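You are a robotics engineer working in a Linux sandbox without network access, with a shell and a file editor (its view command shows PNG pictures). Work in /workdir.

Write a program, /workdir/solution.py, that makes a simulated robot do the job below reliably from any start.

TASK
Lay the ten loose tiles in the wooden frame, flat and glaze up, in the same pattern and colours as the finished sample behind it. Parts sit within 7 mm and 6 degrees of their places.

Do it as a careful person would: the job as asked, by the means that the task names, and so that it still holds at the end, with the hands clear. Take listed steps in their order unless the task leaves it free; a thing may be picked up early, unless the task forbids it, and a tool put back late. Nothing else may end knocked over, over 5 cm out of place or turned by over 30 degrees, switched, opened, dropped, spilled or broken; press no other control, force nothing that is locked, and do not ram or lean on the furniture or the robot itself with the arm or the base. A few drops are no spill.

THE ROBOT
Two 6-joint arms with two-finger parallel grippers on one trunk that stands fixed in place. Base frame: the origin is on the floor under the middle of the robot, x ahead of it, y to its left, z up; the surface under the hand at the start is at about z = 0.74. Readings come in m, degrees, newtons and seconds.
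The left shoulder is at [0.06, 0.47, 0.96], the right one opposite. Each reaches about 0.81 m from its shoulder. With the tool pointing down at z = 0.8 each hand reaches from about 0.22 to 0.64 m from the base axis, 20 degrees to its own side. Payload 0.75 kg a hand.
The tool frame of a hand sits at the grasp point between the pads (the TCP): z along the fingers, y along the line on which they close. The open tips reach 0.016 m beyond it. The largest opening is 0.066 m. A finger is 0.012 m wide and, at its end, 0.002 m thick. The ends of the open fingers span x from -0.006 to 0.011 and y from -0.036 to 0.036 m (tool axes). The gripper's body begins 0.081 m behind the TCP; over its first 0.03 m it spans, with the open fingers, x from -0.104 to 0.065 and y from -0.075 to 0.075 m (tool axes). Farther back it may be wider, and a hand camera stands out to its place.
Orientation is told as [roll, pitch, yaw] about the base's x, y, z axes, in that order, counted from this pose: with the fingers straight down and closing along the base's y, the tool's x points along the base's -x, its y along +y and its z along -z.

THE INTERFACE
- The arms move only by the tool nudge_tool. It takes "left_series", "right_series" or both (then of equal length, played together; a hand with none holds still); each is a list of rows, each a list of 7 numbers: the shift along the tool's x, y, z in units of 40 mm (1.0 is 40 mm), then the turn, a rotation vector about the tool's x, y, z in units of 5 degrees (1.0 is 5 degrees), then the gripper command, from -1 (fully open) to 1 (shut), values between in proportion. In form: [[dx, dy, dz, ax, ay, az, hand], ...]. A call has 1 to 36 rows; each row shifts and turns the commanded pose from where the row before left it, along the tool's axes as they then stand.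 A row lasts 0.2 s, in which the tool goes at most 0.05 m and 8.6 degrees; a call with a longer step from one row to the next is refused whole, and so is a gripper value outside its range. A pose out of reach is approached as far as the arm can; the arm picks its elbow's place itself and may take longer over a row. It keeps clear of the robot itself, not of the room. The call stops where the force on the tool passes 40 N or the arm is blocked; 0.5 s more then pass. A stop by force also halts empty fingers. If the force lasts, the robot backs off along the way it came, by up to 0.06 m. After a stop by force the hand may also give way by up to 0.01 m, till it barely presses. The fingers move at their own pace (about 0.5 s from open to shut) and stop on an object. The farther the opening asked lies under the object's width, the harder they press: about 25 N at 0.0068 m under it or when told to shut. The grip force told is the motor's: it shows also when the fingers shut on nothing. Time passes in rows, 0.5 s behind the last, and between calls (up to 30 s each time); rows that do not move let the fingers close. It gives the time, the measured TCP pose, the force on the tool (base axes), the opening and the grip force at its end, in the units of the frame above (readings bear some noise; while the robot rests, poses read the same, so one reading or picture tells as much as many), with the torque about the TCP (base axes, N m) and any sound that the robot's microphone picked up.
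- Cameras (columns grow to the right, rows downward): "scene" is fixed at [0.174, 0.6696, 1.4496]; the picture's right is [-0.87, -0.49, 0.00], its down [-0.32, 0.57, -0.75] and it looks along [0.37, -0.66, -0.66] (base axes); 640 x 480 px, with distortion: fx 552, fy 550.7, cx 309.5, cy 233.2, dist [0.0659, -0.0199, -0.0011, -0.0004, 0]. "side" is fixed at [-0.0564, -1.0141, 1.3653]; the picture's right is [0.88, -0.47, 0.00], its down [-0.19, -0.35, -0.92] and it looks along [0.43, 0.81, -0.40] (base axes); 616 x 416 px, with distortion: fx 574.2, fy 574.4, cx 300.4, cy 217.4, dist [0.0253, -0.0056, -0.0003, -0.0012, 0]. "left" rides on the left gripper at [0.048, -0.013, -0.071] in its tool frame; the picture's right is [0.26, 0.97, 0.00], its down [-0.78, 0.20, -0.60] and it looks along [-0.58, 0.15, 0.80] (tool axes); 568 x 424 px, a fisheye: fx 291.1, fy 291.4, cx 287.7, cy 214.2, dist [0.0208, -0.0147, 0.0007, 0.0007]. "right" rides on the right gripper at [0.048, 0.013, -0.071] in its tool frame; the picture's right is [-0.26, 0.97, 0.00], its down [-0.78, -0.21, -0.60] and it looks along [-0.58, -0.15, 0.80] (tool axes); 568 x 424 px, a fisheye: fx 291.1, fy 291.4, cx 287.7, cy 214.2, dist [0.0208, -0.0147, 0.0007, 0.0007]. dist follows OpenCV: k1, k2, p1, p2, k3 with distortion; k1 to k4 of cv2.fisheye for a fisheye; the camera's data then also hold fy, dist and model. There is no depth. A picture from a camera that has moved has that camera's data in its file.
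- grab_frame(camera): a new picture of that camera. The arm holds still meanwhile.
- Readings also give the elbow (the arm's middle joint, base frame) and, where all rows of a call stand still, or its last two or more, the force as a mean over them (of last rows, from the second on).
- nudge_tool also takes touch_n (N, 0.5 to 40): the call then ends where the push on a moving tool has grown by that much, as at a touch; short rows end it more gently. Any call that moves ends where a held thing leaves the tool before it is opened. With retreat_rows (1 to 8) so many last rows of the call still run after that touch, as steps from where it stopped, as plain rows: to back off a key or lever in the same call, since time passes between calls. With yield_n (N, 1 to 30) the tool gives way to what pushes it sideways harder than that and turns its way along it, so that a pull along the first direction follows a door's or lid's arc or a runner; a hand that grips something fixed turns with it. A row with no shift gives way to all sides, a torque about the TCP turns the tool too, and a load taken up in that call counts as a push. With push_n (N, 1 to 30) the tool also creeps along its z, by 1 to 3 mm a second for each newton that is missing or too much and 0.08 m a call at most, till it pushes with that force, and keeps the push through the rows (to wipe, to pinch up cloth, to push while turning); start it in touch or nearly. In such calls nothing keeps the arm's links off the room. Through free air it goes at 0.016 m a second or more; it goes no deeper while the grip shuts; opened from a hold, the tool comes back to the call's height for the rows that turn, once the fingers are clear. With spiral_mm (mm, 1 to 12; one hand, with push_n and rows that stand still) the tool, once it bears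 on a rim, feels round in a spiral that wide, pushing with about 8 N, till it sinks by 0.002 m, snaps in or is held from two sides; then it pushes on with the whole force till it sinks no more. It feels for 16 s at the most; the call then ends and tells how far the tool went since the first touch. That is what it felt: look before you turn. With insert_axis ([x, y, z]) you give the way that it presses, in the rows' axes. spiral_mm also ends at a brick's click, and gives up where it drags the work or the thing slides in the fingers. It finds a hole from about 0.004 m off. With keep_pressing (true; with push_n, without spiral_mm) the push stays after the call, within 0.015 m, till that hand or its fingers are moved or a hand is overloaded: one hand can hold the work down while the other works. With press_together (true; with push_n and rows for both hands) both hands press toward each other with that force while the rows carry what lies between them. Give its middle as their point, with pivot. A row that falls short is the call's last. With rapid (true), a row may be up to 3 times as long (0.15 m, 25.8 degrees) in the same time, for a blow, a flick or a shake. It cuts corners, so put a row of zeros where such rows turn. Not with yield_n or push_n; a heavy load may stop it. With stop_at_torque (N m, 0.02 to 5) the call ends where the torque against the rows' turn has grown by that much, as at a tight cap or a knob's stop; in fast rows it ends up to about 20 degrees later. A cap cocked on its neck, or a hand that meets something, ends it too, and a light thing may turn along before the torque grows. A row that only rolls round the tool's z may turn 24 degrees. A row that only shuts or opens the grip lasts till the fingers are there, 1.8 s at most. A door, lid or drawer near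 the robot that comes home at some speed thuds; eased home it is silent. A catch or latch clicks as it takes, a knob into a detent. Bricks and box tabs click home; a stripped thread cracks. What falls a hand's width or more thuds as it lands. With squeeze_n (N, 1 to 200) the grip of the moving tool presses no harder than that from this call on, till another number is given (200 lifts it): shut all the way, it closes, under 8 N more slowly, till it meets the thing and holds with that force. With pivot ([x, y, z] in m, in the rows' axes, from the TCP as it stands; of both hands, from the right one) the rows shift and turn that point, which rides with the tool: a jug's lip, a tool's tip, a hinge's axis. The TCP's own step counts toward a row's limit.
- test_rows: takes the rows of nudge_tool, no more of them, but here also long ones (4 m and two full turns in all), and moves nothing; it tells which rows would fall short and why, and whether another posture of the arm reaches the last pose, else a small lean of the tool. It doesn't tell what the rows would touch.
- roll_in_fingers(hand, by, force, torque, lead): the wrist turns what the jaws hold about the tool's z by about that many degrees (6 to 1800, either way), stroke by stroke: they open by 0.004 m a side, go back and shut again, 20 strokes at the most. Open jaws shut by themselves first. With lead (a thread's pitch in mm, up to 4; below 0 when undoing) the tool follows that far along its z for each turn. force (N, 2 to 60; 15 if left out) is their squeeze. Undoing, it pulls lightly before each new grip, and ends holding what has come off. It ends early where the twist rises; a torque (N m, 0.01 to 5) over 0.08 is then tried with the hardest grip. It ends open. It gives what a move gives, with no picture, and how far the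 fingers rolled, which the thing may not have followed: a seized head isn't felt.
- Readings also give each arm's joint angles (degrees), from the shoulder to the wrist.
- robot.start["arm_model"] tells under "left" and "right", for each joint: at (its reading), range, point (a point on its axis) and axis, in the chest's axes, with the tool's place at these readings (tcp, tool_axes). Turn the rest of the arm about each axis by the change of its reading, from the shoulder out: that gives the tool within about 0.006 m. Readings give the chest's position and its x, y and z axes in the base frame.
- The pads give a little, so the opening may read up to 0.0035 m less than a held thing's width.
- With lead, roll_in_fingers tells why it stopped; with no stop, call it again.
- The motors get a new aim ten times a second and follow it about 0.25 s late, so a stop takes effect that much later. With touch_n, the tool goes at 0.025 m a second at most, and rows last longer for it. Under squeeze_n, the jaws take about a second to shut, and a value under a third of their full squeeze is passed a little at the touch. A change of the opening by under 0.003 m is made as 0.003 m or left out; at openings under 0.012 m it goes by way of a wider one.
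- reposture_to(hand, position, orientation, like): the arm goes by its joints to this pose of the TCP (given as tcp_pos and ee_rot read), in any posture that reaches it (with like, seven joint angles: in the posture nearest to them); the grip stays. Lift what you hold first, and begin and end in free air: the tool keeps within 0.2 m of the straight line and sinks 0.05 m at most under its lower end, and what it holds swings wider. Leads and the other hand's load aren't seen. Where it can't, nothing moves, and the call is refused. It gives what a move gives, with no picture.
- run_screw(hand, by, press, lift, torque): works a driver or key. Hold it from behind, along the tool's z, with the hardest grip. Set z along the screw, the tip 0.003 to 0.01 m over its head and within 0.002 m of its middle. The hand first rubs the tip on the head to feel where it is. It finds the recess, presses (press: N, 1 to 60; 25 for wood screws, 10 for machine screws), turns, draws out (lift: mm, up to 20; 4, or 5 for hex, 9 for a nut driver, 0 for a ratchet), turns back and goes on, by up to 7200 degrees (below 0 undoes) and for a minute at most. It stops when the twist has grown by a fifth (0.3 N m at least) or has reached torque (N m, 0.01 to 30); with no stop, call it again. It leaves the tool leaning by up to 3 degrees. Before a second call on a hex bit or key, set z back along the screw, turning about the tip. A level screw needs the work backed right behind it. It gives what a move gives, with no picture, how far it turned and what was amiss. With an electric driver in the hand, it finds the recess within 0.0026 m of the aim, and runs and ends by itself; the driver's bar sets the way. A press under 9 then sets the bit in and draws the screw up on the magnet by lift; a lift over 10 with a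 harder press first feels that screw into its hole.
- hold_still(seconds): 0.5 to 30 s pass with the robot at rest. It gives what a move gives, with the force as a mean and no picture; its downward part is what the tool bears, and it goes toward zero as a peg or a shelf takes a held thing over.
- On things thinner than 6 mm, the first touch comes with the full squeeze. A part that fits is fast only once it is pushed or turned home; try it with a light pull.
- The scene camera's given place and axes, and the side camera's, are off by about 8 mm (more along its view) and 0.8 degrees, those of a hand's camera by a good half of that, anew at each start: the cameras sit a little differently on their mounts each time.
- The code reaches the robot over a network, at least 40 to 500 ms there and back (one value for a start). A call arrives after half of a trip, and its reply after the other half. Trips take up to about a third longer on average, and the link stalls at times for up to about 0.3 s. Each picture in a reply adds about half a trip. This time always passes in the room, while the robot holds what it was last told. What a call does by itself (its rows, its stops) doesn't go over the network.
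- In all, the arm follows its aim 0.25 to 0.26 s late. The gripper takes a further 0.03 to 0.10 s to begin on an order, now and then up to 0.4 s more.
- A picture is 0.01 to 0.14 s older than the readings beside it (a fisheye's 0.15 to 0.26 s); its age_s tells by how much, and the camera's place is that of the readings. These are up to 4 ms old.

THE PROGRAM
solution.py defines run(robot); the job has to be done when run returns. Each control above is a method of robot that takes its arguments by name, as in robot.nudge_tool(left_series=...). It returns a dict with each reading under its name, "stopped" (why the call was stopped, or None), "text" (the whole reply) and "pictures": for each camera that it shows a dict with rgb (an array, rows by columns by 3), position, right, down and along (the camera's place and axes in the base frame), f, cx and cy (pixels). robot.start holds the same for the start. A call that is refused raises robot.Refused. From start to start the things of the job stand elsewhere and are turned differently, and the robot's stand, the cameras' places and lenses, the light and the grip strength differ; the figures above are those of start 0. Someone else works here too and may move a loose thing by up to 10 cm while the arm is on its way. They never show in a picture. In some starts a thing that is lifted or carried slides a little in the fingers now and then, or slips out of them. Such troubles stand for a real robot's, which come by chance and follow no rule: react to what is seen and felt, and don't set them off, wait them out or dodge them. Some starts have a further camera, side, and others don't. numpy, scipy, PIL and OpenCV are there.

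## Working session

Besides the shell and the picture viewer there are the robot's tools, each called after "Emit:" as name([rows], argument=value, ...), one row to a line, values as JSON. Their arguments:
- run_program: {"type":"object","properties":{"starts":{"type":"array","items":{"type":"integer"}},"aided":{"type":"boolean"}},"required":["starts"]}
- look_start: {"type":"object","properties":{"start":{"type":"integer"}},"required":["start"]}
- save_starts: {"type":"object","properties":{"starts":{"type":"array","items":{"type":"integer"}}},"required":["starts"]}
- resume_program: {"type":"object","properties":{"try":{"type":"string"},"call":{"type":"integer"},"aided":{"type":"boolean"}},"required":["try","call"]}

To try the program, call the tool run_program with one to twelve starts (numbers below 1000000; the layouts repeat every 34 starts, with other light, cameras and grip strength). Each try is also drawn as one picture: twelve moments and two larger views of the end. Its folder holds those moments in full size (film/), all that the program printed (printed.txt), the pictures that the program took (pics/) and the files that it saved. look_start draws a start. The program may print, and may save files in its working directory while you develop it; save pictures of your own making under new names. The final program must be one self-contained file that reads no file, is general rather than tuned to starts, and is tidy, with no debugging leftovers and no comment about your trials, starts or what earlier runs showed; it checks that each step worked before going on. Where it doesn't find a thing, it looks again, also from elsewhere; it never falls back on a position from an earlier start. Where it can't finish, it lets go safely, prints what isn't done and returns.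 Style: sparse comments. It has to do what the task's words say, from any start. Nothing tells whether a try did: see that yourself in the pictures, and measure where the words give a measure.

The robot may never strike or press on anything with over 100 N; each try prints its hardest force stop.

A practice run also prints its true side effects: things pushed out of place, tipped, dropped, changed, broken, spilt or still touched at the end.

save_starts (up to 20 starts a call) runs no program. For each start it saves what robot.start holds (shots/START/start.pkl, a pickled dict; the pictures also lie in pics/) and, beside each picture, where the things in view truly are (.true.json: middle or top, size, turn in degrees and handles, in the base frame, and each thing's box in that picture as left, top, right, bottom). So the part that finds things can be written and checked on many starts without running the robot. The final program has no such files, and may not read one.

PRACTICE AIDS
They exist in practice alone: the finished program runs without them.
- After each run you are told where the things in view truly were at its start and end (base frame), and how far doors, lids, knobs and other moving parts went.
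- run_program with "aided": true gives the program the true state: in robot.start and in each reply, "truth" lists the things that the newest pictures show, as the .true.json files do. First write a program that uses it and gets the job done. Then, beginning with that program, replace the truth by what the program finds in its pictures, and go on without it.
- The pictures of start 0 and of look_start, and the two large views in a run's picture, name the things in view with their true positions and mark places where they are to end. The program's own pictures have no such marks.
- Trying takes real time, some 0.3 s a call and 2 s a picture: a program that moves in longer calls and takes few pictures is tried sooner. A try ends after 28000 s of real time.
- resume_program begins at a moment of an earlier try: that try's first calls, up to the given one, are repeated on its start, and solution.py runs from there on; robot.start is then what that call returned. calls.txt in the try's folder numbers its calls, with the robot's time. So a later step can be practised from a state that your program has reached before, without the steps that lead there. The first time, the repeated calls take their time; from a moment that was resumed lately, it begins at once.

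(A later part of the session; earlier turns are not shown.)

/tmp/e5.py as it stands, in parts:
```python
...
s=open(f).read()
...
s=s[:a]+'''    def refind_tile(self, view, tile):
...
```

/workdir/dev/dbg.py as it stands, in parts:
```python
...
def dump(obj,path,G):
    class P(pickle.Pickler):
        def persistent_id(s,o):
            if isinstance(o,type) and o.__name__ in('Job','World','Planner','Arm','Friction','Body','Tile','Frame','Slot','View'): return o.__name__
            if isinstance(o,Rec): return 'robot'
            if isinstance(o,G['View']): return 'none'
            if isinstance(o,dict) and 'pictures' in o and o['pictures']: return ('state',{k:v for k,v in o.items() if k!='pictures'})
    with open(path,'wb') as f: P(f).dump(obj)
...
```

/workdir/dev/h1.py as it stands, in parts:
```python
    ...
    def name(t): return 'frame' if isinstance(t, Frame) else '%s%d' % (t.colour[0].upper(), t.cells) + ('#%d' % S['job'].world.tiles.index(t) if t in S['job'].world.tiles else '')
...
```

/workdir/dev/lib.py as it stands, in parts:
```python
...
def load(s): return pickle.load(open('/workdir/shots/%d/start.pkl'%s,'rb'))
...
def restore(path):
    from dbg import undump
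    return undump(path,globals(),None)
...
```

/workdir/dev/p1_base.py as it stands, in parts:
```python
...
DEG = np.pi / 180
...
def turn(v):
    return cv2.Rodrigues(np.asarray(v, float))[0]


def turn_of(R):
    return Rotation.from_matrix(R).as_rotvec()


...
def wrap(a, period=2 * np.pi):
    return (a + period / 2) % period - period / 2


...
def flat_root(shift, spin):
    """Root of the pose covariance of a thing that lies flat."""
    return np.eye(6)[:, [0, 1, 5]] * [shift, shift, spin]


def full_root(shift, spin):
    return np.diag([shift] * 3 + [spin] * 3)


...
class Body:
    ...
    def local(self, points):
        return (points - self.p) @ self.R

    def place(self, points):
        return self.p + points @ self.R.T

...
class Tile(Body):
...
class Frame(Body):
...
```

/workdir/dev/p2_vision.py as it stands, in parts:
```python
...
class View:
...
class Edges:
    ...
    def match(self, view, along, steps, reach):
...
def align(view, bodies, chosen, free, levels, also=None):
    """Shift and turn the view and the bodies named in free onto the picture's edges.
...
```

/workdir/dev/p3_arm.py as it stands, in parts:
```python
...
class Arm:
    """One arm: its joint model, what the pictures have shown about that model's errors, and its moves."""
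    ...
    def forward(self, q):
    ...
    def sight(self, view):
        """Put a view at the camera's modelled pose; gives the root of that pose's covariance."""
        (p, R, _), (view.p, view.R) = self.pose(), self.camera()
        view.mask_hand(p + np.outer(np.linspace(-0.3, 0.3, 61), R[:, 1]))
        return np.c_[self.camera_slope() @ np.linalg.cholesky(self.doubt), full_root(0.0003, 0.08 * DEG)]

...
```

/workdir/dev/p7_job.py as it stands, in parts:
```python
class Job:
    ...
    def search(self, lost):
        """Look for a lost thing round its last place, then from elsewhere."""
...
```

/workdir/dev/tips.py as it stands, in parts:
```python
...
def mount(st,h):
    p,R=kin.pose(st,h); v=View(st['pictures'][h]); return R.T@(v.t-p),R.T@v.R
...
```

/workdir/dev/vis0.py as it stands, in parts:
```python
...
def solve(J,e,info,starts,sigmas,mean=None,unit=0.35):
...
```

```bash
cd /workdir/dev && python3 ev.py 024 && grep -h "origin" /workdir/runs/024_start*/log.txt | cut -c1-200 | head -6; grep -n "PICK\|PUSH\|UPSET\|SEARCH\|STUCK\|SET \|misfit\|NOFIT" /workdir/runs/024_start93/log.txt | cut -c1-190 | head -120
```

```text
024_start39 pick 10 push 9 search 0 insp 1 nofit 0 frame ([0.546, -0.04], -90.0) {'the fingers did not get down': 1}
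     worst 4.5 mm 1 deg tilt 0 dz 0 OK [410 632s] END cpu 44.9
024_start47 pick 11 push 4 search 0 insp 1 nofit 0 frame ([0.546, 0.011], -90.0) {}
     worst 3.6 mm 1 deg tilt 0 dz 0 OK [375 608s] END cpu 45.05
024_start59 pick 13 push 44 search 21 insp 1 nofit 25 frame ([0.597, 0.012], -90.0) {'something has moved': 9, 'the tile lies otherwise than': 9, 'the fingers did not get down': 3, 'the grasp failed': 1}
     worst 5.1 mm 3 deg tilt 0 dz 0 OK [804 1226s] END cpu 87.07
024_start61 pick 12 push 11 search 1 insp 1 nofit 0 frame ([0.544, 0.011], -90.0) {'the held thing left the tool': 1, 'the tile is not over its pla': 1}
     worst 3.2 mm 2 deg tilt 0 dz 0 OK [487 645s] END cpu 53.88
024_start76 pick 13 push 21 search 2 insp 1 nofit 0 frame ([0.595, 0.01], -90.0) {'something has moved': 1, 'the held thing left the tool': 1, 'the fingers did not get down': 1, 'the tile lies otherwise than': 1}
     worst 3.2 mm 1 deg tilt 0 dz 0 OK [568 754s] END cpu 63.79
024_start82 pick 11 push 18 search 0 insp 1 nofit 0 frame ([0.596, 0.01], -90.0) {'the tile is not over its pla': 1}
     worst 4.2 mm 2 deg tilt 0 dz 0 OK [538 686s] END cpu 53.05
024_start92 pick 11 push 17 search 0 insp 1 nofit 0 frame ([0.596, 0.01], -90.0) {'the tile is not over its pla': 1}
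     worst 3.2 mm 2 deg tilt 0 dz 0 OK [528 827s] END cpu 53.72
024_start93 pick 11 push 22 search 17 insp 0 nofit 29 frame ([0.595, 0.01], -90.0) {'something has moved': 12, 'the tile lies otherwise than': 9}
     worst 377.4 mm 86 deg tilt 40 dz 155 FAIL [454 883s] END cpu 54.17
[18 49s] left err [1.08, 0.12, 0.0, -3.75, 1.67, -4.25] [2.07, -0.1, -0.67] [0.01, -0.58, 0.08] [-4.7, -1.57, 1.74] origin [-8.49, 5.94, -0.0]
[18 49s] right err [1.75, 0.14, -0.31, -4.2, -2.32, -3.09] [-1.29, -1.19, -3.27] [-0.28, 0.24, -0.09] [-15.81, 1.68, 1.2] origin [-7.88, 6.21, -0.0]
[18 50s] left err [-1.39, -0.16, 0.23, 1.7, -0.73, -2.91] [-3.26, 1.11, -6.09] [-0.11, 0.07, 0.05] [-8.38, 12.37, 2.96] origin [-3.08, 17.41, 0.0]
[18 50s] right err [2.19, 0.18, -0.16, -4.06, 1.79, -0.68] [0.82, -0.22, 2.13] [0.03, 0.55, -0.03] [13.62, 12.34, 2.14] origin [4.38, 13.01, 0.0]
[18 48s] left err [0.52, 0.05, -0.34, -1.14, -2.01, -0.23] [-2.59, 0.35, 8.68] [-0.02, -0.36, 0.04] [2.04, -15.18, 0.88] origin [9.31, -20.3, 0.0]
[18 48s] right err [-0.01, 0.26, -0.27, 1.14, 5.18, -0.84] [-3.45, -6.37, 5.55] [-0.07, 0.23, -0.01] [28.07, -20.34, 2.7] origin [10.12, -27.52, 0.0]
38:[18 50s] PICK left Y1#7(50.9,351.5,-7.0 y-3.3 t0.0 fit0.65/3) true+(-0.9,-1.5,0.0 y-0.7 t0) az-3 lean47 cost 2.71 pt [-5.5, 0.0, 0.0] open 66.0
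42:[30 73s] SET the yellow tile at row 1, column 1 slot [78.0, 78.0, 5.0] hold [-4.78, 0.11, 3.67] gap 49.1
51:[44 92s]   misfit [18.62, 1.16]
52:[44 92s] PUSH left Y1#7(59.4,78.3,5.0 y1.2 t0.0 fit0.62/21) true+(-0.4,-0.3,0.0 y-0.2 t0) az-32 lean47 cost 0.41 dir1 len20.0 at [-25.0, 0.0, 0.3]
56:[56 110s] PUSH left W2#2(91.2,236.3,-7.0 y86.6 t0.0 fit0.57/4) true+(-1.2,-1.3,0.0 y0.4 t0) az-14 lean37 cost 0.7 dir167 len23.0 at [42.0, -25.0, 0.3]
60:[69 129s] PUSH left W2#2(79.3,235.6,-7.0 y96.5 t0.0 fit0.86/24) true+(-0.3,-1.6,0.0 y0.5 t0) az-22 lean47 cost 0.26 dir6 len20.0 at [-36.0, 25.0, 0.3]
64:[81 145s] PICK left W2#2(90.4,238.7,-7.0 y107.8 t0.0 fit0.73/18) true+(0.6,-1.7,0.0 y0.2 t0) az-71 lean41 cost 0.75 pt [34.0, -0.0, 0.0] open 66.0
68:[91 161s] SET the white tile at row 2, column 1 slot [0.0, 78.0, 5.0] hold [-25.29, -0.43, 22.64] gap 49.3
79:[108 185s]   misfit [0.9, 0.48]
80:[108 185s] PICK right W2#0(-12.2,-201.7,-7.0 y90.1 t0.0 fit0.00/0) true+(0.2,-0.3,0.0 y-0.1 t0) az90 lean41 cost 5.21 pt [-23.8, 0.0, 0.0] open 66.0
84:[119 207s] SET the white tile at row 1, column 2 slot [52.0, 26.0, 5.0] hold [-19.38, -0.08, 16.65] gap 49.3
91:[131 226s]   misfit [91.0, 0.1]
92:[131 226s] PICK left W2#0(-31.5,-10.1,5.0 y-0.1 t0.0 fit0.79/40) true+(0.5,0.1,0.0 y0.1 t0) az0 lean47 cost 3.05 pt [-34.0, 0.0, 0.0] open 66.0
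96:[142 249s] SET the white tile at row 1, column 2 slot [52.0, 26.0, 5.0] hold [-25.28, 0.19, 25.7] gap 49.3
107:[160 270s]   misfit [8.57, 0.82]
108:[160 270s] PUSH left W2#0(43.4,26.0,5.0 y0.8 t0.0 fit0.70/30) true+(0.6,0.0,0.0 y0.2 t0) az-38 lean47 cost 0.34 dir20 len10.0 at [-51.0, -9.0, 0.3]
112:[170 286s] PICK right B1#4(48.2,-351.7,-7.0 y2.6 t0.0 fit0.60/4) true+(1.8,1.7,0.0 y0.4 t0) az3 lean47 cost 6.14 pt [-11.0, 0.0, 0.0] open 66.0
118:[187 315s] SET the blue tile at row 1, column 3 slot [78.0, -26.0, 5.0] hold [-7.18, 0.13, 6.92] gap 49.0
127:[201 334s]   misfit [85.2, 0.3]
128:[201 334s] PUSH right B1#4(-7.2,-29.7,5.0 y-0.3 t0.0 fit0.65/19) true+(0.2,-0.3,0.0 y0.3 t0) az42 lean47 cost 0.35 dir0 len23.0 at [-25.0, 0.0, 0.3]
130:[208 345s]   look r NOFIT tip [-41.7, -31.4, 4.9] B1#4(-6.1,-29.9,5.0 y-0.3 t0.0 fit0.05/13) true+(-0.9,-0.1,0.0 y0.3 t0)
131:[213 353s]   look r NOFIT tip [-14.1, -29.0, 39.5] B1#4(18.6,-46.4,5.0 y-7.8 t0.0 fit0.49/27) true+(-16.6,13.4,0.0 y0.8 t0)
132:[213 353s] PUSH right B1#4(18.6,-46.4,5.0 y-7.8 t0.0 fit0.49/27) true+(-16.6,13.4,0.0 y0.8 t0) az38 lean47 cost 0.22 dir12 len23.0 at [-25.0, -18.0, 0.3]
133:[215 356s] UPSET something has moved
134:[215 356s]   look r NOFIT tip [-19.3, -65.0, 37.2] B1#4(18.6,-46.4,5.0 y-7.8 t0.0 fit0.61/30) true+(-16.6,13.4,0.0 y0.8 t0)
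136:[216 358s] SEARCH frame(0.0,0.0,0.0 y0.0 t0.0 fit0.15/63)LOST
138:[219 369s] PUSH right B1#4(18.6,-46.4,5.0 y-7.8 t0.0 fit0.61/30) true+(-16.6,13.4,0.0 y0.8 t0) az38 lean47 cost 0.7 dir12 len23.0 at [-25.0, -18.0, 0.3]
139:[222 381s]   look r NOFIT tip [-18.1, -66.6, 37.5] B1#4(10.7,-37.8,5.0 y-8.1 t0.0 fit0.73/30) true+(-8.7,4.8,0.0 y1.1 t0)
140:[222 381s] UPSET the tile lies otherwise than thought
142:[224 383s]   look r NOFIT tip [-19.3, -65.1, 38.2]
143:[224 383s] PUSH right B1#4(10.7,-37.8,5.0 y-8.1 t0.0 fit0.58/30) true+(-8.7,4.8,0.0 y1.1 t0) az39 lean47 cost 0.21 dir12 len23.0 at [-25.0, -18.0, 0.3]
144:[226 386s] UPSET something has moved
145:[226 386s]   look r NOFIT tip [-26.0, -52.7, 39.2] B1#4(10.7,-37.8,5.0 y-8.1 t0.0 fit0.60/27) true+(-8.7,4.8,0.0 y1.1 t0)
147:[227 388s] SEARCH frame(0.0,0.0,0.0 y0.0 t0.0 fit0.22/85)LOST
149:[230 400s] PUSH right B1#4(10.7,-37.8,5.0 y-8.1 t0.0 fit0.60/27) true+(-8.7,4.8,0.0 y1.1 t0) az39 lean47 cost 0.7 dir12 len23.0 at [-25.0, -18.0, 0.3]
151:[233 412s] UPSET the tile lies otherwise than thought
153:[235 414s]   look r NOFIT tip [-29.8, -49.8, 38.8]
154:[235 414s] PUSH right B1#4(7.1,-39.8,5.0 y-7.5 t0.0 fit0.60/27) true+(-5.1,6.8,0.0 y0.5 t0) az39 lean47 cost 0.21 dir12 len23.0 at [-25.0, -18.0, 0.3]
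155:[237 416s]   look r NOFIT tip [-30.5, -57.9, 38.2] B1#4(7.1,-39.8,5.0 y-7.5 t0.0 fit0.61/27) true+(-5.1,6.8,0.0 y0.5 t0)
158:[247 430s] PUSH right B1#4(23.3,-28.2,5.0 y4.0 t0.0 fit0.61/23) true+(-2.3,0.2,0.0 y0.0 t0) az40 lean47 cost 0.48 dir3 len23.0 at [-25.0, 3.0, 0.3]
160:[249 433s] UPSET the tile lies otherwise than thought
163:[251 436s] PUSH right B1#4(9.9,-25.9,5.0 y4.1 t0.0 fit0.45/29) true+(11.1,-2.1,0.0 y-0.1 t0) az41 lean47 cost 0.39 dir-6 len23.0 at [-25.0, 6.0, 0.3]
165:[253 438s] UPSET the tile lies otherwise than thought
168:[255 440s] PUSH right B1#4(18.8,-27.6,5.0 y4.3 t0.0 fit0.60/23) true+(2.2,-0.4,0.0 y-0.3 t0) az40 lean47 cost 0.43 dir3 len23.0 at [-25.0, 3.0, 0.3]
172:[266 454s] PUSH right B1#4(43.9,-29.7,5.0 y-3.2 t0.0 fit0.63/26) true+(0.1,-0.3,0.0 y0.2 t0) az38 lean47 cost 0.55 dir5 len23.0 at [-25.0, -9.0, 0.3]
176:[277 469s] PUSH right B1#4(68.5,-25.3,5.0 y0.2 t0.0 fit0.68/25) true+(-0.5,-0.7,0.0 y-0.2 t0) az38 lean54 cost 0.95 dir9 len10.0 at [-25.0, -3.0, 0.3]
178:[285 479s]   look r NOFIT tip [34.0, -29.7, 6.4] B1#4(68.9,-25.2,5.0 y0.3 t0.0 fit0.02/9) true+(-0.9,-0.8,0.0 y-0.3 t0)
180:[289 485s] PUSH right B1#4(71.0,-31.8,5.0 y-1.6 t0.0 fit0.61/24) true+(-1.0,5.8,0.0 y0.6 t0) az36 lean54 cost 0.89 dir16 len8.0 at [-25.0, -15.0, 0.3]
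181:[291 487s] UPSET something has moved
184:[292 490s] SEARCH frame(0.0,0.0,0.0 y0.0 t0.0 fit0.09/78)LOST
186:[295 501s] PUSH right B1#4(71.2,-29.9,5.0 y-2.0 t0.0 fit0.70/24) true+(-1.2,3.9,0.0 y1.0 t0) az37 lean47 cost 1.07 dir18 len8.0 at [-25.0, -15.0, 0.3]
187:[298 513s]   look r NOFIT tip [33.1, -48.3, 36.4] B1#4(66.6,-16.3,5.0 y-2.8 t0.0 fit0.68/27) true+(3.4,-9.7,0.0 y1.8 t0)
188:[298 513s] UPSET the tile lies otherwise than thought
190:[300 515s] UPSET something has moved
193:[301 518s] SEARCH frame(0.0,0.0,0.0 y0.0 t0.0 fit0.03/88)LOST
195:[304 529s] PUSH left W2#0(48.2,39.1,5.0 y-0.2 t0.0 fit0.61/21) true+(2.8,-12.1,0.0 y2.2 t0) az-12 lean47 cost 0.44 dir-9 len5.0 at [-51.0, 0.0, 0.3]
197:[306 534s] UPSET the tile lies otherwise than thought
200:[308 536s] PUSH right B1#4(69.4,-16.5,5.0 y-2.4 t0.0 fit0.01/5) true+(0.6,-9.5,0.0 y1.4 t0) az38 lean54 cost 1.44 dir-2 len10.0 at [-25.0, -12.0, 0.3]
202:[311 550s] UPSET the tile lies otherwise than thought
205:[313 552s] PUSH right B1#4(70.2,-25.7,5.0 y-1.7 t0.0 fit0.62/23) true+(-0.2,-0.3,0.0 y0.7 t0) az37 lean54 cost 0.91 dir8 len8.0 at [-25.0, -9.0, 0.3]
209:[324 566s] PICK right Y1#9(-48.2,-340.4,-7.0 y72.4 t0.0 fit0.00/0) true+(-6.8,3.4,0.0 y-1.4 t0) az-19 lean47 cost 3.77 pt [0.0, 11.0, 0.0] open 66.0
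211:[326 571s] UPSET the tile lies otherwise than thought
213:[328 574s]   look r NOFIT tip [-62.0, -338.5, 40.3]
214:[328 574s] PICK right Y1#9(-49.7,-334.6,-7.0 y73.4 t0.0 fit0.22/20) true+(-5.3,-2.4,0.0 y-2.4 t0) az-18 lean47 cost 3.77 pt [0.0, 11.0, 0.0] open 66.0
215:[330 576s] UPSET something has moved
216:[330 576s]   look r NOFIT tip [-60.3, -331.3, 38.7] Y1#9(-49.7,-334.6,-7.0 y73.4 t0.0 fit0.25/20)LOST true+(-5.3,-2.4,0.0 y-2.4 t0)
218:[332 578s]   look r NOFIT tip [-60.1, -330.8, 39.1]
219:[332 578s] SEARCH Y1#9(-49.7,-334.6,-7.0 y73.4 t0.0 fit0.25/20)LOST true+(-5.3,-2.4,0.0 y-2.4 t0)
220:[334 583s]   look r NOFIT tip [-80.7, -334.8, 134.6]
221:[336 588s]   look r NOFIT tip [-67.5, -421.7, 115.1]
224:[339 598s] SEARCH G2#5(86.2,-229.0,-7.0 y92.3 t0.0 fit0.04/15)LOST true+(3.8,-6.0,0.0 y-0.3 t0)
225:[342 609s]   look r NOFIT tip [-17.4, -261.5, 134.7]
226:[344 614s] UPSET something has moved
227:[344 614s]   look r NOFIT tip [19.3, -299.7, 115.1]
230:[345 616s] SEARCH frame(0.0,0.0,0.0 y0.0 t0.0 fit0.06/35)LOST
232:[348 626s] SEARCH B1#4(76.0,-15.6,5.0 y-1.1 t0.0 fit0.02/9)LOST true+(1.0,-9.4,0.0 y1.1 t0)
233:[351 637s]   look r NOFIT tip [-92.7, -128.4, 134.8]
234:[353 641s]   look r NOFIT tip [-24.1, -171.9, 116.3]
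235:[356 652s]   look l NOFIT tip [-53.3, 41.1, 155.5]
239:[361 668s] PUSH left Y1#7(82.4,89.6,5.0 y1.4 t0.0 fit0.00/0) true+(-4.4,-11.6,0.0 y0.6 t0) az-6 lean47 cost 2.42 dir92 len8.0 at [-15.0, -25.0, 2.4]
240:[364 680s] UPSET something has moved
241:[364 680s]   look l NOFIT tip [70.0, 59.7, 36.6] Y1#7(82.4,89.6,5.0 y1.4 t0.0 fit0.02/14)LOST true+(-4.4,-11.6,0.0 y0.6 t0)
243:[365 683s] SEARCH frame(0.0,0.0,0.0 y0.0 t0.0 fit0.15/51)LOST
245:[367 686s] SEARCH Y1#7(82.4,89.6,5.0 y1.4 t0.0 fit0.02/14)LOST true+(-4.4,-11.6,0.0 y0.6 t0)
248:[369 689s] PUSH left W2#2(-1.0,81.9,11.0 y-180.0 t2.6 PROP fit0.70/20) true+(1.0,-2.9,-6.0 y0.0 t0) az-7 lean37 cost 0.24 dir-89 len4.0 at [-0.01, -24.78, 0.3]
250:[371 693s] UPSET the tile lies otherwise than thought
253:[373 695s] PICK right Y1#9(-72.3,-314.6,-7.0 y71.6 t0.0 fit0.00/0) true+(17.3,-22.4,0.0 y-0.6 t0) az-18 lean47 cost 3.56 pt [0.0, 11.0, 0.0] open 66.0
254:[376 706s] UPSET something has moved
258:[378 709s] SEARCH Y1#9(-71.3,-319.7,-7.0 y70.7 t0.0 fit0.27/20)LOST true+(16.3,-17.3,0.0 y0.3 t0)
259:[380 713s]   look r NOFIT tip [-101.6, -319.4, 135.7]
260:[382 718s]   look r NOFIT tip [-43.4, -399.9, 115.9]
261:[385 728s]   look l NOFIT tip [-248.9, -82.9, 153.6]
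262:[388 739s]   look r NOFIT tip [-89.2, -147.7, 162.8]
265:[390 743s] SEARCH B1#4(93.3,-21.1,5.0 y-0.1 t0.0 fit0.15/7)LOST true+(-16.3,-3.9,0.0 y0.1 t0)
266:[393 754s]   look l NOFIT tip [-101.0, 117.0, 135.2]
269:[395 759s] PICK right Y1#9(-70.4,-316.5,-7.0 y72.6 t0.0 fit0.22/2) true+(15.4,-20.5,0.0 y-1.6 t0) az-17 lean47 cost 3.54 pt [0.0, 5.5, 0.0] open 66.0
270:[398 769s] UPSET something has moved
271:[398 769s]   look r NOFIT tip [-75.0, -313.8, 39.5] Y1#9(-70.4,-316.5,-7.0 y72.6 t0.0 fit0.29/21)LOST true+(15.4,-20.5,0.0 y-1.6 t0)
273:[400 772s]   look r NOFIT tip [-74.5, -313.6, 39.7]
274:[400 772s] SEARCH Y1#9(-70.4,-316.5,-7.0 y72.6 t0.0 fit0.29/21)LOST true+(15.4,-20.5,0.0 y-1.6 t0)
277:[402 776s] PICK right Y1#9(-71.8,-321.0,-7.0 y72.5 t0.0 fit0.32/16) true+(16.8,-16.0,0.0 y-1.5 t0) az-17 lean47 cost 3.64 pt [0.0, 11.0, 0.0] open 66.0
278:[404 782s] UPSET something has moved
282:[406 785s] SEARCH Y1#9(-69.9,-319.7,-7.0 y72.1 t0.0 fit0.29/20)LOST true+(14.9,-17.3,0.0 y-1.1 t0)
283:[408 790s] UPSET something has moved
287:[409 792s] SEARCH frame(0.0,0.0,0.0 y0.0 t0.0 fit0.19/33)LOST
289:[412 801s] SEARCH Y1#9(-72.7,-316.5,-7.0 y71.7 t0.0 fit0.29/20)LOST true+(17.7,-20.5,0.0 y-0.7 t0)
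292:[415 811s] PICK right Y1#9(-71.8,-320.7,-7.0 y71.0 t0.0 fit0.35/16) true+(16.8,-16.3,0.0 y0.0 t0) az-18 lean47 cost 3.55 pt [0.0, 11.0, 0.0] open 66.0
297:[426 828s] SET the yellow tile at row 1, column 4 slot [78.0, -78.0, 5.0] hold [-8.52, 0.5, 10.62] gap 49.0
298:[428 833s] UPSET something has moved
299:[428 833s]   look r NOFIT tip [27.7, -79.3, 36.1] Y1#9(41.7,-79.3,34.8 y89.7 t1.0 fit0.65/9) true+(18.3,-18.7,2.2 y-1.7 t1)
300:[428 833s]   misfit [46.9, 0.3]
302:[429 835s] SEARCH frame(0.0,0.0,0.0 y0.0 t0.0 fit0.18/27)LOST
303:[451 875s] STUCK the frame was lost
```

```bash
cd /workdir/dev && cat p2_vision.py
```

```text
TONE = np.array([[0.2, 0.2, 0.2], [0.8, -0.8, 0.0], [0.4, 0.4, -0.8]], np.float32).T


def tone(rgb):
    """Log brightness, red-green and yellow-blue: steps in these ignore gain and colour cast."""
    return np.log(np.asarray(rgb, np.float32) + 14) @ TONE


def sample(image, px, fill=0):
    px = px.astype(np.float32)
    return cv2.remap(image, px[..., 0], px[..., 1], cv2.INTER_LINEAR, borderValue=fill)


class View:
    def __init__(self, pic):
        self.rgb = np.asarray(pic["rgb"], np.float32)
        self.size = np.array(self.rgb.shape[1::-1])
        self.f = np.array([pic["f"], pic.get("fy", pic["f"])], float)
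        self.c = np.array([pic["cx"], pic["cy"]], float)
        self.k = np.r_[np.asarray(pic.get("dist", []), float), np.zeros(5)][:5]
        self.fisheye = pic.get("model") == "fisheye"
        self.p = np.array(pic["position"], float)
        self.R = Rotation.from_matrix(np.array([pic["right"], pic["down"], pic["along"]]).T).as_matrix()
        soft = cv2.GaussianBlur(self.rgb, (0, 0), 1)
        top = soft.max(2)
        level = np.percentile(top, 75)
        robot = ((top < 0.3 * level) & (top - soft.min(2) < 0.09 * level)).astype(np.uint8)
        robot = cv2.morphologyEx(robot, cv2.MORPH_OPEN, np.ones((7, 7), np.uint8))
        self.hidden = cv2.dilate(robot, np.ones((5, 5), np.uint8)).astype(np.float32)

    def mask_hand(self, line):
        """A hand's camera sees the hand only below this line of points; dark patches above it are shadows."""
        px = self.pixels(line)
        rows, columns = np.ogrid[:self.size[1], :self.size[0]]
        above = rows < np.interp(columns, *px[px[:, 0].argsort()].T) - 6
        self.hidden[above & (np.hypot(columns - self.c[0], rows - self.c[1]) < self.f[0])] = 0
        self.hidden = cv2.morphologyEx(self.hidden, cv2.MORPH_CLOSE, np.ones((23, 23), np.uint8))

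    def pixels(self, points):
        x, y, z = np.moveaxis((points - self.p) @ self.R, -1, 0)
        k = self.k
        if self.fisheye:
            r = np.hypot(x, y) + 1e-12
            a = np.arctan2(r, z)
            s = np.minimum(a * a, 2.2)
            g = a * (1 + s * (k[0] + s * (k[1] + s * (k[2] + s * k[3])))) / r
            return np.stack([x * g, y * g], -1) * self.f + self.c
        z = np.maximum(z, 1e-3)
        x, y = x / z, y / z
        s = np.minimum(x * x + y * y, 1.5)
        g = 1 + s * (k[0] + s * (k[1] + s * k[4]))
        return np.stack([x * g + 2 * k[2] * x * y + k[3] * (s + 2 * x * x),
                         y * g + 2 * k[3] * x * y + k[2] * (s + 2 * y * y)], -1) * self.f + self.c

    def rays(self, px):
        K = np.array([[self.f[0], 0, self.c[0]], [0, self.f[1], self.c[1]], [0, 0, 1]])
        px = np.asarray(px, float).reshape(-1, 1, 2)
        flat = cv2.fisheye.undistortPoints(px, K, self.k[:4]) if self.fisheye else cv2.undistortPoints(px, K, self.k)
        d = np.c_[flat.reshape(-1, 2), np.ones(len(px))]
        return d / np.linalg.norm(d, axis=1)[:, None] @ self.R.T

    def shows(self, points):
        px = self.pixels(points)
        inside = (px > 3).all(1) & (px < self.size - 4).all(1)
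        return inside & (sample(self.hidden, px[None], 1)[0] == 0)


def cast(origin, rays, bodies):
    """Distance, body index and paint of the face that each ray hits first, and whether it is glazed or may lie in a dark seam."""
    reach, who = np.full(len(rays), np.inf), np.full(len(rays), -1)
    paints, (glazed, sunk) = np.tile(np.array(PAINT["wood"][0], float), (len(rays), 1)), np.zeros((2, len(rays)), bool)
    for i, body in enumerate(bodies):
        d = body.R.T @ rays.T
        d[np.abs(d) < 1e-9] = 1e-9
        for middle, half, paint in body.parts:
            centre, spread = (middle - (origin - body.p) @ body.R)[:, None] / d, half[:, None] / np.abs(d)
            near = centre - spread
            t = near.max(0)
            hit = (t < (centre + spread).min(0)) & (t > 0) & (t < reach)
            top = near[2, hit] == t[hit]
            reach[hit], who[hit], glazed[hit], sunk[hit] = t[hit], i, top & (paint in COLOURS), ~top | (paint == "floor")
            paints[hit] = np.where(top[:, None], *PAINT[paint])
    return reach, who, paints, glazed, sunk


def outline(body, view, pitch):
    """Points and directions along the edges of a body that face the camera, evenly spaced in the picture."""
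    eye = (view.p - body.p) @ body.R
    middles, axes, lengths = [], [], []
    for middle, half, _ in body.parts:
        for axis, signs in itertools.product(range(3), CORNERS[:4, 1:]):
            out = np.insert(signs, axis, 0)
            if ((eye - middle - out * half) * out > 0).any():
                middles.append(middle + out * half)
                axes.append(axis)
                lengths.append(half[axis] - 0.002)
    if not middles:
        return np.zeros((0, 3)), np.zeros((0, 3))
    middles, ways = body.p + np.array(middles) @ body.R.T, body.R.T[axes]
    u = np.linspace(-1, 1, 17) * np.array(lengths)[:, None]
    px = view.pixels(middles[:, None] + u[..., None] * ways[:, None])
    runs = np.cumsum(np.minimum(np.linalg.norm(np.diff(px, axis=1, prepend=px[:, :1]), axis=2), 100), axis=1)
    counts = (runs[:, -1] / pitch + 0.6).astype(int)
    u = np.concatenate([np.interp((np.arange(n) + 0.5) / max(n, 1) * run[-1], run, v) for n, run, v in zip(counts, runs, u)])
    ways = np.repeat(ways, counts, axis=0)
    return np.repeat(middles, counts, axis=0) + u[:, None] * ways, ways


class Edges:
    """Visible model edges of the chosen bodies, each point with its best matches across the edge."""

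    def __init__(self, view, bodies, chosen, reach):
        self.count, self.bodies = 0, bodies
        parts = [outline(body, view, (7 if view.fisheye else 3.5) * (1.5 if reach > 30 else 1)) for body in chosen]
        owner = np.repeat([bodies.index(body) for body in chosen], [len(part[0]) for part in parts])
        if len(owner) < 4:
            return
        points, ways = np.concatenate(parts, axis=1)
        keep = view.shows(points)
        if keep.sum() < 4:
            return
        points, ways, owner = points[keep], ways[keep], owner[keep]
        px, distance = view.pixels(points), np.linalg.norm(points - view.p, axis=1)
        along = view.pixels(points + ways * 1e-4) - px
        along /= np.linalg.norm(along, axis=1)[:, None] + 1e-12
        normal = along[:, ::-1] * [1, -1]
        rays = np.vstack([view.rays(px - normal * 1.2), view.rays(px + normal * 1.2), (points - view.p) / distance[:, None]])
        depth, who, paints, glazed, sunk = (a.reshape(3, len(px), -1) for a in cast(view.p, rays, bodies))
        own, held = who[..., 0] == owner, np.array([body.carrier is view for body in bodies])[owner]
        glared = np.where(glazed, 0.25 * paints + 0.75 * 235, paints)
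        shaded = np.where(np.where(held, ~own, sunk[..., 0])[..., None], 0.2 * paints, paints)
        steps = np.array([tone(p[1]) - tone(p[0]) for p in (paints, glared, shaded)])
        keep = (depth[2, :, 0] > distance - 0.0015) & (np.linalg.norm(steps[0], axis=1) > 0.1)
        keep &= np.where(held, own[0] != own[1], own[0] | own[1])  # a held tile's faces are lit alike: only its outline counts
        if keep.sum() < 4:
            return
        self.points, self.ways, self.owner, self.px, self.normal = (a[keep] for a in (points, ways, owner, px, normal))
        self.count = len(self.points)
        self.match(view, along[keep], steps[:, keep], reach)
        self.slope = np.stack([((view.pixels(self.points + d * 1e-5) - self.px) * self.normal).sum(1) * 1e5
                               for d in np.eye(3)], 1)

    def match(self, view, along, steps, reach):
        u = np.arange(-reach - 3, reach + 3.1, 0.5)
        line = self.px[:, None] + u[None, :, None] * self.normal[:, None]
        profile = sum(sample(view.rgb, line + a * along[:, None]) for a in (-1.5, 0, 1.5)) / 3
        tones = tone(profile)
        sharp = np.linalg.norm(profile[:, 7:-5] - profile[:, 5:-7] + profile[:, 8:-4] - profile[:, 4:-8], axis=2)
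        seen = (tones[:, 8:-4] + tones[:, 10:-2] - tones[:, 4:-8] - tones[:, 2:-10]) / 2
        strength = np.linalg.norm(seen, axis=2) + 1e-6
        score = 0.4 * np.clip(strength / 0.1 - 0.2, 0, 1)
        for step, trust in zip(steps, (1, 0.7, 1)):
            size = np.linalg.norm(step, axis=1)[:, None] + 1e-6
            agree = (seen * step[:, None]).sum(2) / (strength * size)
            score = np.maximum(score, trust * np.clip((agree - 0.35) / 0.5, 0, 1)
                               * np.clip(strength / (0.5 * np.maximum(size, 0.2)) - 0.15, 0, 1))
        peak = np.zeros_like(sharp, bool)
        peak[:, 1:-1] = (sharp[:, 1:-1] >= sharp[:, :-2]) & (sharp[:, 1:-1] > sharp[:, 2:])
        score = score * peak * np.clip(sharp / 25, 0, 1) * (sample(view.hidden, line, 1)[:, 6:-6] == 0)
        rows = np.arange(self.count)[:, None]
        best = np.argsort(-score, axis=1)[:, :4]
        i = np.clip(best, 1, sharp.shape[1] - 2)
        a, b, c = sharp[rows, i - 1], sharp[rows, i], sharp[rows, i + 1]
        self.offset = u[6:-6][i] + 0.5 * np.clip(0.5 * (a - c) / np.minimum(a - 2 * b + c, -1e-6), -1, 1)
        self.score = score[rows, best]

    def join(self, other):
        """Take in the points of another view."""
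        for name in ("points", "ways", "owner", "slope", "offset", "score") if other.count else ():
            setattr(self, name, np.concatenate([getattr(edges, name) for edges in (self, other) if edges.count]))
        self.count += other.count

    def settle(self, J, centre, guesses, widths, weight=0.3):
        """Anneal from each guess toward the matches under a unit prior about centre; keep the best."""
        for width in widths:
            pull = self.nearness(guesses @ J.T, width)
            total = pull.sum(2)
            target = (pull * self.offset).sum(2) / (total + 1e-9)
            total = total / (total + 0.25) * weight / max(width * width / 2, 0.6)
            info = (J.T * total[:, None]) @ J + np.eye(len(centre))
            guesses = np.linalg.solve(info, ((total * target) @ J + centre)[..., None])[..., 0]
        fits = self.nearness(guesses @ J.T, widths[-1]).max(2)
        best = (fits.sum(1) * weight - 0.25 * ((guesses - centre) ** 2).sum(1)).argmax()
        self.fit, self.info = fits[best], info[best]
        return guesses[best]

    def rate(self, body):
        """Note how many points a body shows and how well they fit, along whichever of its level axes does worse."""
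        mine = self.owner == self.bodies.index(body)
        groups = [self.fit[mine & (np.abs(self.ways @ axis) > 0.9)] for axis in body.R.T[:2]]
        body.shown = min(map(len, groups))
        body.fit = min(group.mean() for group in groups) if body.shown else 0.0
        return self.fit[mine].mean() if mine.any() else 0.0

    def nearness(self, shifts, width):
        return self.score * np.exp(-0.5 * np.minimum(((self.offset - shifts[:, :, None]) / width) ** 2, 60))


def align(view, bodies, chosen, free, levels, also=None):
    """Shift and turn the view and the bodies named in free onto the picture's edges.

    free maps each to a 6 x k root of its pose covariance; levels are (reach in px, guesses).
    A body moves with its carrier, and also may be a second view. Returns the last edges, or None if none show.
    """
    rng = np.random.default_rng(0)
    ends = np.cumsum([0] + [root.shape[1] for root in free.values()])
    spans = {thing: slice(a, b) for thing, a, b in zip(free, ends, ends[1:])}
    moved, edges = np.zeros(ends[-1]), None
    for reach, tries in levels:
        found = Edges(view, bodies, chosen, reach)
        if also:
            found.join(Edges(also, bodies, chosen, reach))
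        if not found.count:
            break
        edges, columns = found, []
        for thing, root in free.items():
            rides = np.array([thing in (body, body.carrier) for body in bodies])[edges.owner] - float(thing is view)
            columns.append(np.c_[edges.slope, np.cross(edges.points - thing.p, edges.slope)] @ root * rides[:, None])
        J = np.hstack(columns)
        guesses = rng.normal(size=(tries, len(moved)))
        guesses[0] = 0
        guesses *= min(1.3, 0.45 * reach / (np.sqrt(((guesses @ J.T) ** 2).mean()) + 1e-9))
        step = edges.settle(J, -moved, guesses, np.geomspace(max(reach / 4, 1.3), max(reach / 25, 1.1), 9))
        moved += step
        for thing, root in free.items():
            twist = root @ step[spans[thing]]
            Q, pivot = turn(twist[3:]), thing.p
            for part in [thing] + [body for body in bodies if body.carrier is thing]:
                part.p, part.R = pivot + Q @ (part.p - pivot) + twist[:3], Q @ part.R
    if edges:
        spread = np.linalg.inv(edges.info)
        edges.moved = {thing: moved[span] for thing, span in spans.items()}
        edges.narrow = {thing: np.linalg.cholesky(spread[span, span]) for thing, span in spans.items()}
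    return edges
```

```bash
cd /workdir/dev && for r in 024_start93 024_start59; do echo $r; python3 - $r <<'E'
import sys,re
run=sys.argv[1]
N=[int(re.match(r'\[(\d+)',l).group(1)) for l in open('/workdir/runs/%s/log.txt'%run) if 'NOFIT' in l]
R={}
for l in open('/workdir/runs/%s/replies.txt'%run):
    for s in('left','right'):
        if s+'_series' in l: R[int(l.split()[0][1:])]=(s[0],re.search(s+r'_joint angles: (\[.*?\])',l).group(1))
for n in N[:14]: print(n,*R[max(k for k in R if k<n)])
E
done
```

```text
024_start93
208 r [44.4, 50.3, 0.0, 77.1, -19.7, 1.8, 21.5]
213 r [42.9, 49.4, 0.0, 73.3, -16.9, 2.4, 18.4]
215 r [40.7, 45.5, 0.0, 79.6, -11.0, 3.4, 12.6]
222 r [40.5, 45.2, 0.0, 80.2, -13.9, 3.1, 15.0]
224 r [40.5, 45.1, 0.0, 80.2, -11.5, 3.1, 12.4]
226 r [41.8, 45.4, 0.0, 79.6, -12.7, 3.0, 14.6]
235 r [41.5, 45.3, 0.0, 79.8, -9.4, 2.9, 10.3]
237 r [41.3, 44.5, 0.0, 81.3, -15.1, 3.0, 15.9]
285 r [39.5, 60.2, 0.0, 60.1, -16.3, 1.9, 16.8]
298 r [38.0, 55.4, 0.0, 59.4, -7.8, 14.4, 6.8]
328 r [31.7, 26.8, 0.0, 116.4, 92.6, -39.9, -53.5]
330 r [32.2, 27.4, 0.0, 116.0, 91.0, -39.5, -52.0]
332 r [32.2, 27.4, 0.0, 115.9, 91.1, -39.4, -52.1]
334 r [18.6, 21.7, 0.0, 88.1, -5.0, 60.9, 22.6]
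024_start59
243 r [44.9, 50.3, 0.0, 77.0, -26.8, 1.9, 29.6]
248 r [43.1, 49.4, 0.0, 73.4, -24.9, 2.5, 27.6]
250 r [37.9, 59.3, 0.0, 55.9, -10.1, 6.7, 11.8]
257 r [38.1, 45.4, 0.0, 79.8, -16.9, 3.3, 18.4]
259 r [42.3, 45.7, 0.0, 79.1, -20.6, 4.3, 22.9]
268 r [42.2, 45.7, 0.0, 78.8, -19.0, 3.7, 21.1]
270 r [42.3, 45.8, 0.0, 78.8, -24.0, 4.4, 26.4]
275 r [42.5, 49.9, 0.0, 77.8, -28.9, 2.1, 31.2]
280 r [41.2, 49.2, 0.0, 74.0, -28.1, 2.4, 30.7]
282 r [37.0, 51.6, 0.0, 67.5, -7.9, 9.4, 9.3]
354 r [39.0, 51.0, 0.0, 75.6, -29.7, 2.4, 31.4]
361 r [39.4, 40.4, 0.0, 56.3, -3.8, 74.2, 39.1]
376 r [37.9, 52.6, 0.0, 72.3, -22.5, 4.0, 24.5]
398 r [17.7, 51.8, 0.0, 61.4, -4.7, 25.5, 3.8]
```

```bash
cd /workdir/dev && cat > mkpose.py <<'E'
"""true camera poses from logged pictures: mkpose.py run... -> pose_RUN.pkl"""
from lib import *
import glob
def truebodies(T,fr):
    B=[Frame(fr['centre'],wrap(fr['yaw']*DEG,np.pi/2))]
    X=[x for x in T or [] if x['name'] in('oblong tile','square tile')]
    return B,X
for run in sys.argv[1:]:
    out=[]
    for f in sorted(glob.glob('/workdir/runs/%s/l[0-9]*.pkl'%run)):
        n=int(os.path.basename(f)[1:-4]); pf='/workdir/runs/%s/p%03d.pkl'%(run,n)
        if not os.path.exists(pf): continue
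        j=restore(f)[0]; pic,T,fr=pickle.load(open(pf,'rb'))
        if not fr or j.held or not j.world: continue
        a=j.arm; B,X=truebodies(T,fr); F,W=B[0],j.world.frame
        for x in X:
            if x['tilt']>1 or x['centre'][2]>0.7705: continue
            c=1+(x['size'][0]>0.07); near=min([t for t in j.world.tiles if t.cells==c] or [None],key=lambda t:np.linalg.norm(F.place(W.local(t.p))-x['centre']) if t else 0)
            B.append(Tile(x['centre'],x['yaw']*DEG,near.colour if near else 'white',c))
        v=View(pic); a.sight(v); v.p=F.place(W.local(v.p)); v.R=F.R@W.R.T@v.R
        p0,R0=v.p,v.R
        e=align(v,B,B,{v:full_root(0.012,3*DEG)},((70,400),(16,30),(4,1)))
        if not e: continue
        free={v:full_root(0.01,3*DEG)}; free.update({b:flat_root(0.0004,0.3*DEG) for b in B[1:]})
        e=align(v,B,B,free,((4,1),(3,1)))
        if e and e.fit.mean()>0.5:
            L=free[v]@e.narrow[v]
            out.append(dict(n=n,arm=a.name,q=a.q,lag=a.q-a.command,p=v.p,R=v.R,L=L,fit=e.fit.mean(),d=np.r_[v.p-p0,turn_of(v.R@R0.T)]))
    pickle.dump((out,{a.name:a for a in j.arms} and {a.name:(a.mount,a.error) for a in j.arms}),open('pose_%s.pkl'%run,'wb'))
    print(run,len(out))
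    for o in out:
        if abs(o['q'][4])<8*DEG and o['arm']=='right' and run.endswith('93'): print(o['n'],o['q']/DEG,'fit %.2f'%o['fit'],o['d'][:3]*1e3,o['d'][3:]/DEG)
E
(python3 mkpose.py 024_start93 024_start39 024_start76 024_start47 > /tmp/a.txt & python3 mkpose.py 024_start59 022_start59 024_start61 024_start82 > /tmp/b.txt; wait; cat /tmp/a.txt /tmp/b.txt)
```

```text
024_start93 97
203 [44.02 46.24 78.32 -7.09  4.11  8.71] fit 0.66 [-0.88 -1.03 -0.98] [-0.09 -0.17 -0.43]
213 [ 42.88  49.47  73.24 -16.89   2.39  18.41] fit 0.67 [-11.35   8.    -0.89] [1.92 1.32 2.72]
215 [ 40.65  45.52  79.62 -11.01   3.4   12.59] fit 0.65 [-6.6   7.46 -0.  ] [2.34 1.13 2.33]
222 [ 40.49  45.23  80.19 -13.88   3.1   15.02] fit 0.67 [-5.45  2.55 -1.37] [0.77 0.27 1.62]
224 [ 40.55  45.15  80.21 -11.48   3.09  12.42] fit 0.67 [-6.98  5.6  -0.44] [1.99 0.92 2.12]
226 [ 41.79  45.45  79.61 -12.72   3.02  14.58] fit 0.66 [-7.11  5.04 -0.05] [1.95 1.05 2.29]
233 [ 41.59  45.59  79.48 -11.01   3.38  11.8 ] fit 0.64 [-4.94  2.02 -0.59] [0.85 0.28 1.84]
235 [41.5  45.35 79.82 -9.39  2.91 10.31] fit 0.65 [-3.69  2.26  0.57] [1.44 0.69 1.76]
237 [ 41.26  44.54  81.27 -15.11   2.97  15.89] fit 0.65 [-4.85  1.97 -0.66] [1.35 0.85 1.81]
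243 [ 41.1   48.78  80.04 -13.51   0.4   14.49] fit 0.57 [-8.47  0.86 -3.6 ] [-0.2   0.06 -0.16]
247 [ 39.85  48.32  75.72 -12.53   0.38  13.67] fit 0.64 [-7.88  1.84 -0.32] [ 0.38 -0.13  0.69]
262 [42.02 54.32 68.08 -7.72  6.6   8.28] fit 0.68 [0.3  1.27 0.11] [0.4  0.34 0.19]
266 [40.68 54.16 63.88 -8.91  6.99  9.59] fit 0.69 [ 1.63 -1.17  0.3 ] [0.01 0.17 0.3 ]
279 [ 39.45  56.14  61.91 -11.4    3.59  11.5 ] fit 0.66 [-2.05  1.74 -0.91] [ 0.05 -0.18 -0.35]
285 [ 39.46  60.18  60.04 -16.3    1.9   16.8 ] fit 0.62 [-8.6   6.21 -1.13] [1.06 0.47 0.9 ]
289 [38.81 59.04 57.57 -9.61  2.28 10.09] fit 0.69 [-6.01  6.64  0.32] [1.17 0.09 1.4 ]
291 [ 37.43  54.98  64.79 -10.11   2.     9.29] fit 0.64 [ 0.58  3.61 -2.6 ] [ 0.31 -0.19  0.86]
311 [ 39.13  56.72  61.24 -13.     4.07  12.4 ] fit 0.67 [ 2.17 -4.61 -1.82] [-0.41 -0.62  2.15]
313 [39.13 56.29 61.28 -9.5   4.1   8.5 ] fit 0.68 [0.47 0.16 0.06] [1.07 0.37 0.97]
315 [ 38.68  55.59  62.97 -11.51   3.18  11.59] fit 0.67 [ 0.11 -0.67 -0.77] [0.77 0.26 1.36]
320 [38.13 59.8  61.2  -9.3   1.39  9.3 ] fit 0.62 [-2.94  1.17 -1.19] [0.61 0.17 0.91]
324 [37.33 57.39 60.48 -7.41  1.69  7.48] fit 0.66 [-0.07 -2.33 -0.43] [ 0.18 -0.32  1.13]
024_start39 61
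024_start76 105
024_start47 46
024_start59 170
022_start59 144
024_start61 73
024_start82 91
```

```bash
cd /workdir/dev && cat > fitm.py <<'E'
from lib import *
from scipy.optimize import least_squares
class Rb: start=load(0)
arms={a.name:a for a in Job(Rb).arms}
def ik(a,q,s,damp,iters):
    p0,R0=a.forward(q)[:2]; p0=p0+s
    for _ in range(iters):
        p,R,ax,pv=a.forward(q); J=np.vstack([np.cross(ax,p-pv).T,0.2*ax.T]); m=np.r_[p0-p,0.2*turn_of(R0@R.T)]
        q=q+np.linalg.solve(J.T@J+damp**2*np.eye(6),J.T@m)
    return q
def exact(a,q,s,flip=False):
    p0,R=a.forward(q)[:2]; _,_,ax,pv=a.forward(q); w=pv[4]+s; q0=q; q=q.copy()
    for _ in range(4):
        _,_,ax,pv=a.forward(q); J=np.cross(ax[:3],pv[4]-pv[:3]).T
        q[:3]+=np.linalg.solve(J.T@J+1e-7*np.eye(3),J.T@(w-pv[4]))
    q[3:]=0
    _,Q,ax,_=a.forward(q); b=np.array([ax[3],ax[4],np.cross(ax[3],ax[4])]).T; M=b.T@R@Q.T@b; C=[]
    for sign in(1,-1):
        C.append(np.r_[q[:3],np.arctan2(sign*M[1,0],-sign*M[2,0]),sign*np.arccos(np.clip(M[0,0],-1,1)),np.arctan2(sign*M[0,1],sign*M[0,2])])
    return min(C,key=lambda c:abs(wrap(c[3]-q0[3])))
def cam(a,mount,q,x,model):
    o,s=x[:6],x[12:15]
    if model=='A': p,R=a.forward(q+o)[:2]; p=p+s
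    elif model=='B': p,R=a.forward(exact(a,q,s)+o)[:2]
    elif model=='C':
        _,_,ax,pv=a.forward(q); t=a.forward(q)[0]; J=np.cross(ax[:3],t-pv[:3]).T
        p,R=a.forward(q+o+np.r_[np.linalg.solve(J,s),0,0,0])[:2]
    elif model=='D': p,R=a.forward(ik(a,q,s,0.01,1)+o)[:2]
    return p+R@(mount[0]+x[6:9]),R@turn(x[9:12])@mount[1]
def fit(run,name,model,show=False):
    D,M=pickle.load(open('pose_%s.pkl'%run,'rb')); D=[d for d in D if d['arm']==name]; a=arms[name]; mount,x0=M[name]
    W=[np.linalg.inv(np.linalg.cholesky(d['L']@d['L'].T+full_root(0.0007,0.2*DEG)**2)) for d in D]
    def raw(x): return np.array([(lambda p,R:np.r_[d['p']-p,turn_of(d['R']@R.T)])(*cam(a,mount,d['q'],x,model)) for d in D])
    def res(x): return np.r_[np.concatenate([w@r for w,r in zip(W,raw(x))]),x/Arm.DOUBT]
    x0=x0.copy(); x0[12:]=0
    r=least_squares(res,x0,loss='soft_l1',x_scale=Arm.DOUBT,max_nfev=15); E=raw(r.x); k=np.array([abs(d['q'][4])<10*DEG for d in D])
    nm=np.linalg.norm(E[:,:3],axis=1)*1e3; nr=np.linalg.norm(E[:,3:],axis=1)/DEG
    print(run,name[0],model,len(D),'cost %.0f'%r.cost,'mm',np.percentile(nm[~k],[50,90]),'deg',np.percentile(nr[~k],[50,90]),'sing',k.sum(),*([np.percentile(nm[k],[50,90]),np.percentile(nr[k],[50,90])] if k.any() else []),'o',r.x[:6]/DEG,'s',r.x[12:]*1e3,flush=True)
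    if show:
        for d,e in zip(D,E):
            if abs(d['q'][4])<10*DEG: print('   ',d['n'],d['q']/DEG,e[:3]*1e3,e[3:]/DEG)
    return r.x
if __name__=='__main__':
    for m in sys.argv[3]: fit(sys.argv[1],sys.argv[2],m,len(sys.argv)>4)
E
(python3 fitm.py 024_start93 right ABCD > /tmp/a.txt 2>&1 & python3 fitm.py 024_start59 right ABCD > /tmp/b.txt 2>&1; wait; cat /tmp/a.txt /tmp/b.txt)
```

```text
024_start93 r A 66 cost 663 mm [2.69 5.58] deg [0.59 1.58] sing 28 [3.91 8.42] [1.62 2.19] o [ 1.46 -0.09  0.68  0.76  4.66  0.17] s [ 23.78 -13.93   7.15]
024_start93 r B 66 cost 404 mm [1.83 2.68] deg [0.33 0.64] sing 28 [2.41 6.99] [0.52 1.75] o [ 0.63 -0.3   0.38  0.94  5.15 -0.66] s [21.36 -9.6   0.03]
024_start93 r C 66 cost 800 mm [3.57 7.06] deg [1.19 2.1 ] sing 28 [3.82 8.39] [1.53 2.36] o [ 0.89  0.   -0.27  1.03  5.1  -1.77] s [ 15.36 -10.89  -4.56]
024_start93 r D 66 cost 616 mm [1.68 3.07] deg [0.45 0.75] sing 28 [3.16 8.28] [1.76 3.35] o [ 0.68 -0.57  0.92  0.89  5.05 -0.47] s [24.53 -7.58  0.24]
024_start59 r A 111 cost 1359 mm [3.62 5.43] deg [0.76 2.08] sing 49 [3.54 8.45] [1.57 2.25] o [0.89 0.16 0.02 0.66 4.52 0.19] s [ 19.68 -11.16   3.29]
024_start59 r B 111 cost 1160 mm [2.44 4.86] deg [0.46 1.81] sing 49 [3.04 8.25] [1.03 3.86] o [ 0.28 -0.29  0.51  0.91  4.95 -0.48] s [20.15 -6.18  1.47]
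024_start59 r C 111 cost 1572 mm [4.37 5.77] deg [1.41 2.56] sing 49 [3.68 8.2 ] [1.69 2.32] o [ 0.53  0.15 -0.21  0.56  4.74 -0.92] s [15.33 -7.96 -3.49]
024_start59 r D 111 cost 1173 mm [1.89 4.39] deg [0.66 2.45] sing 49 [3.12 7.16] [1.54 2.89] o [ 0.4  -0.04  0.46  0.85  4.93 -0.3 ] s [21.45 -5.61  3.58]
```

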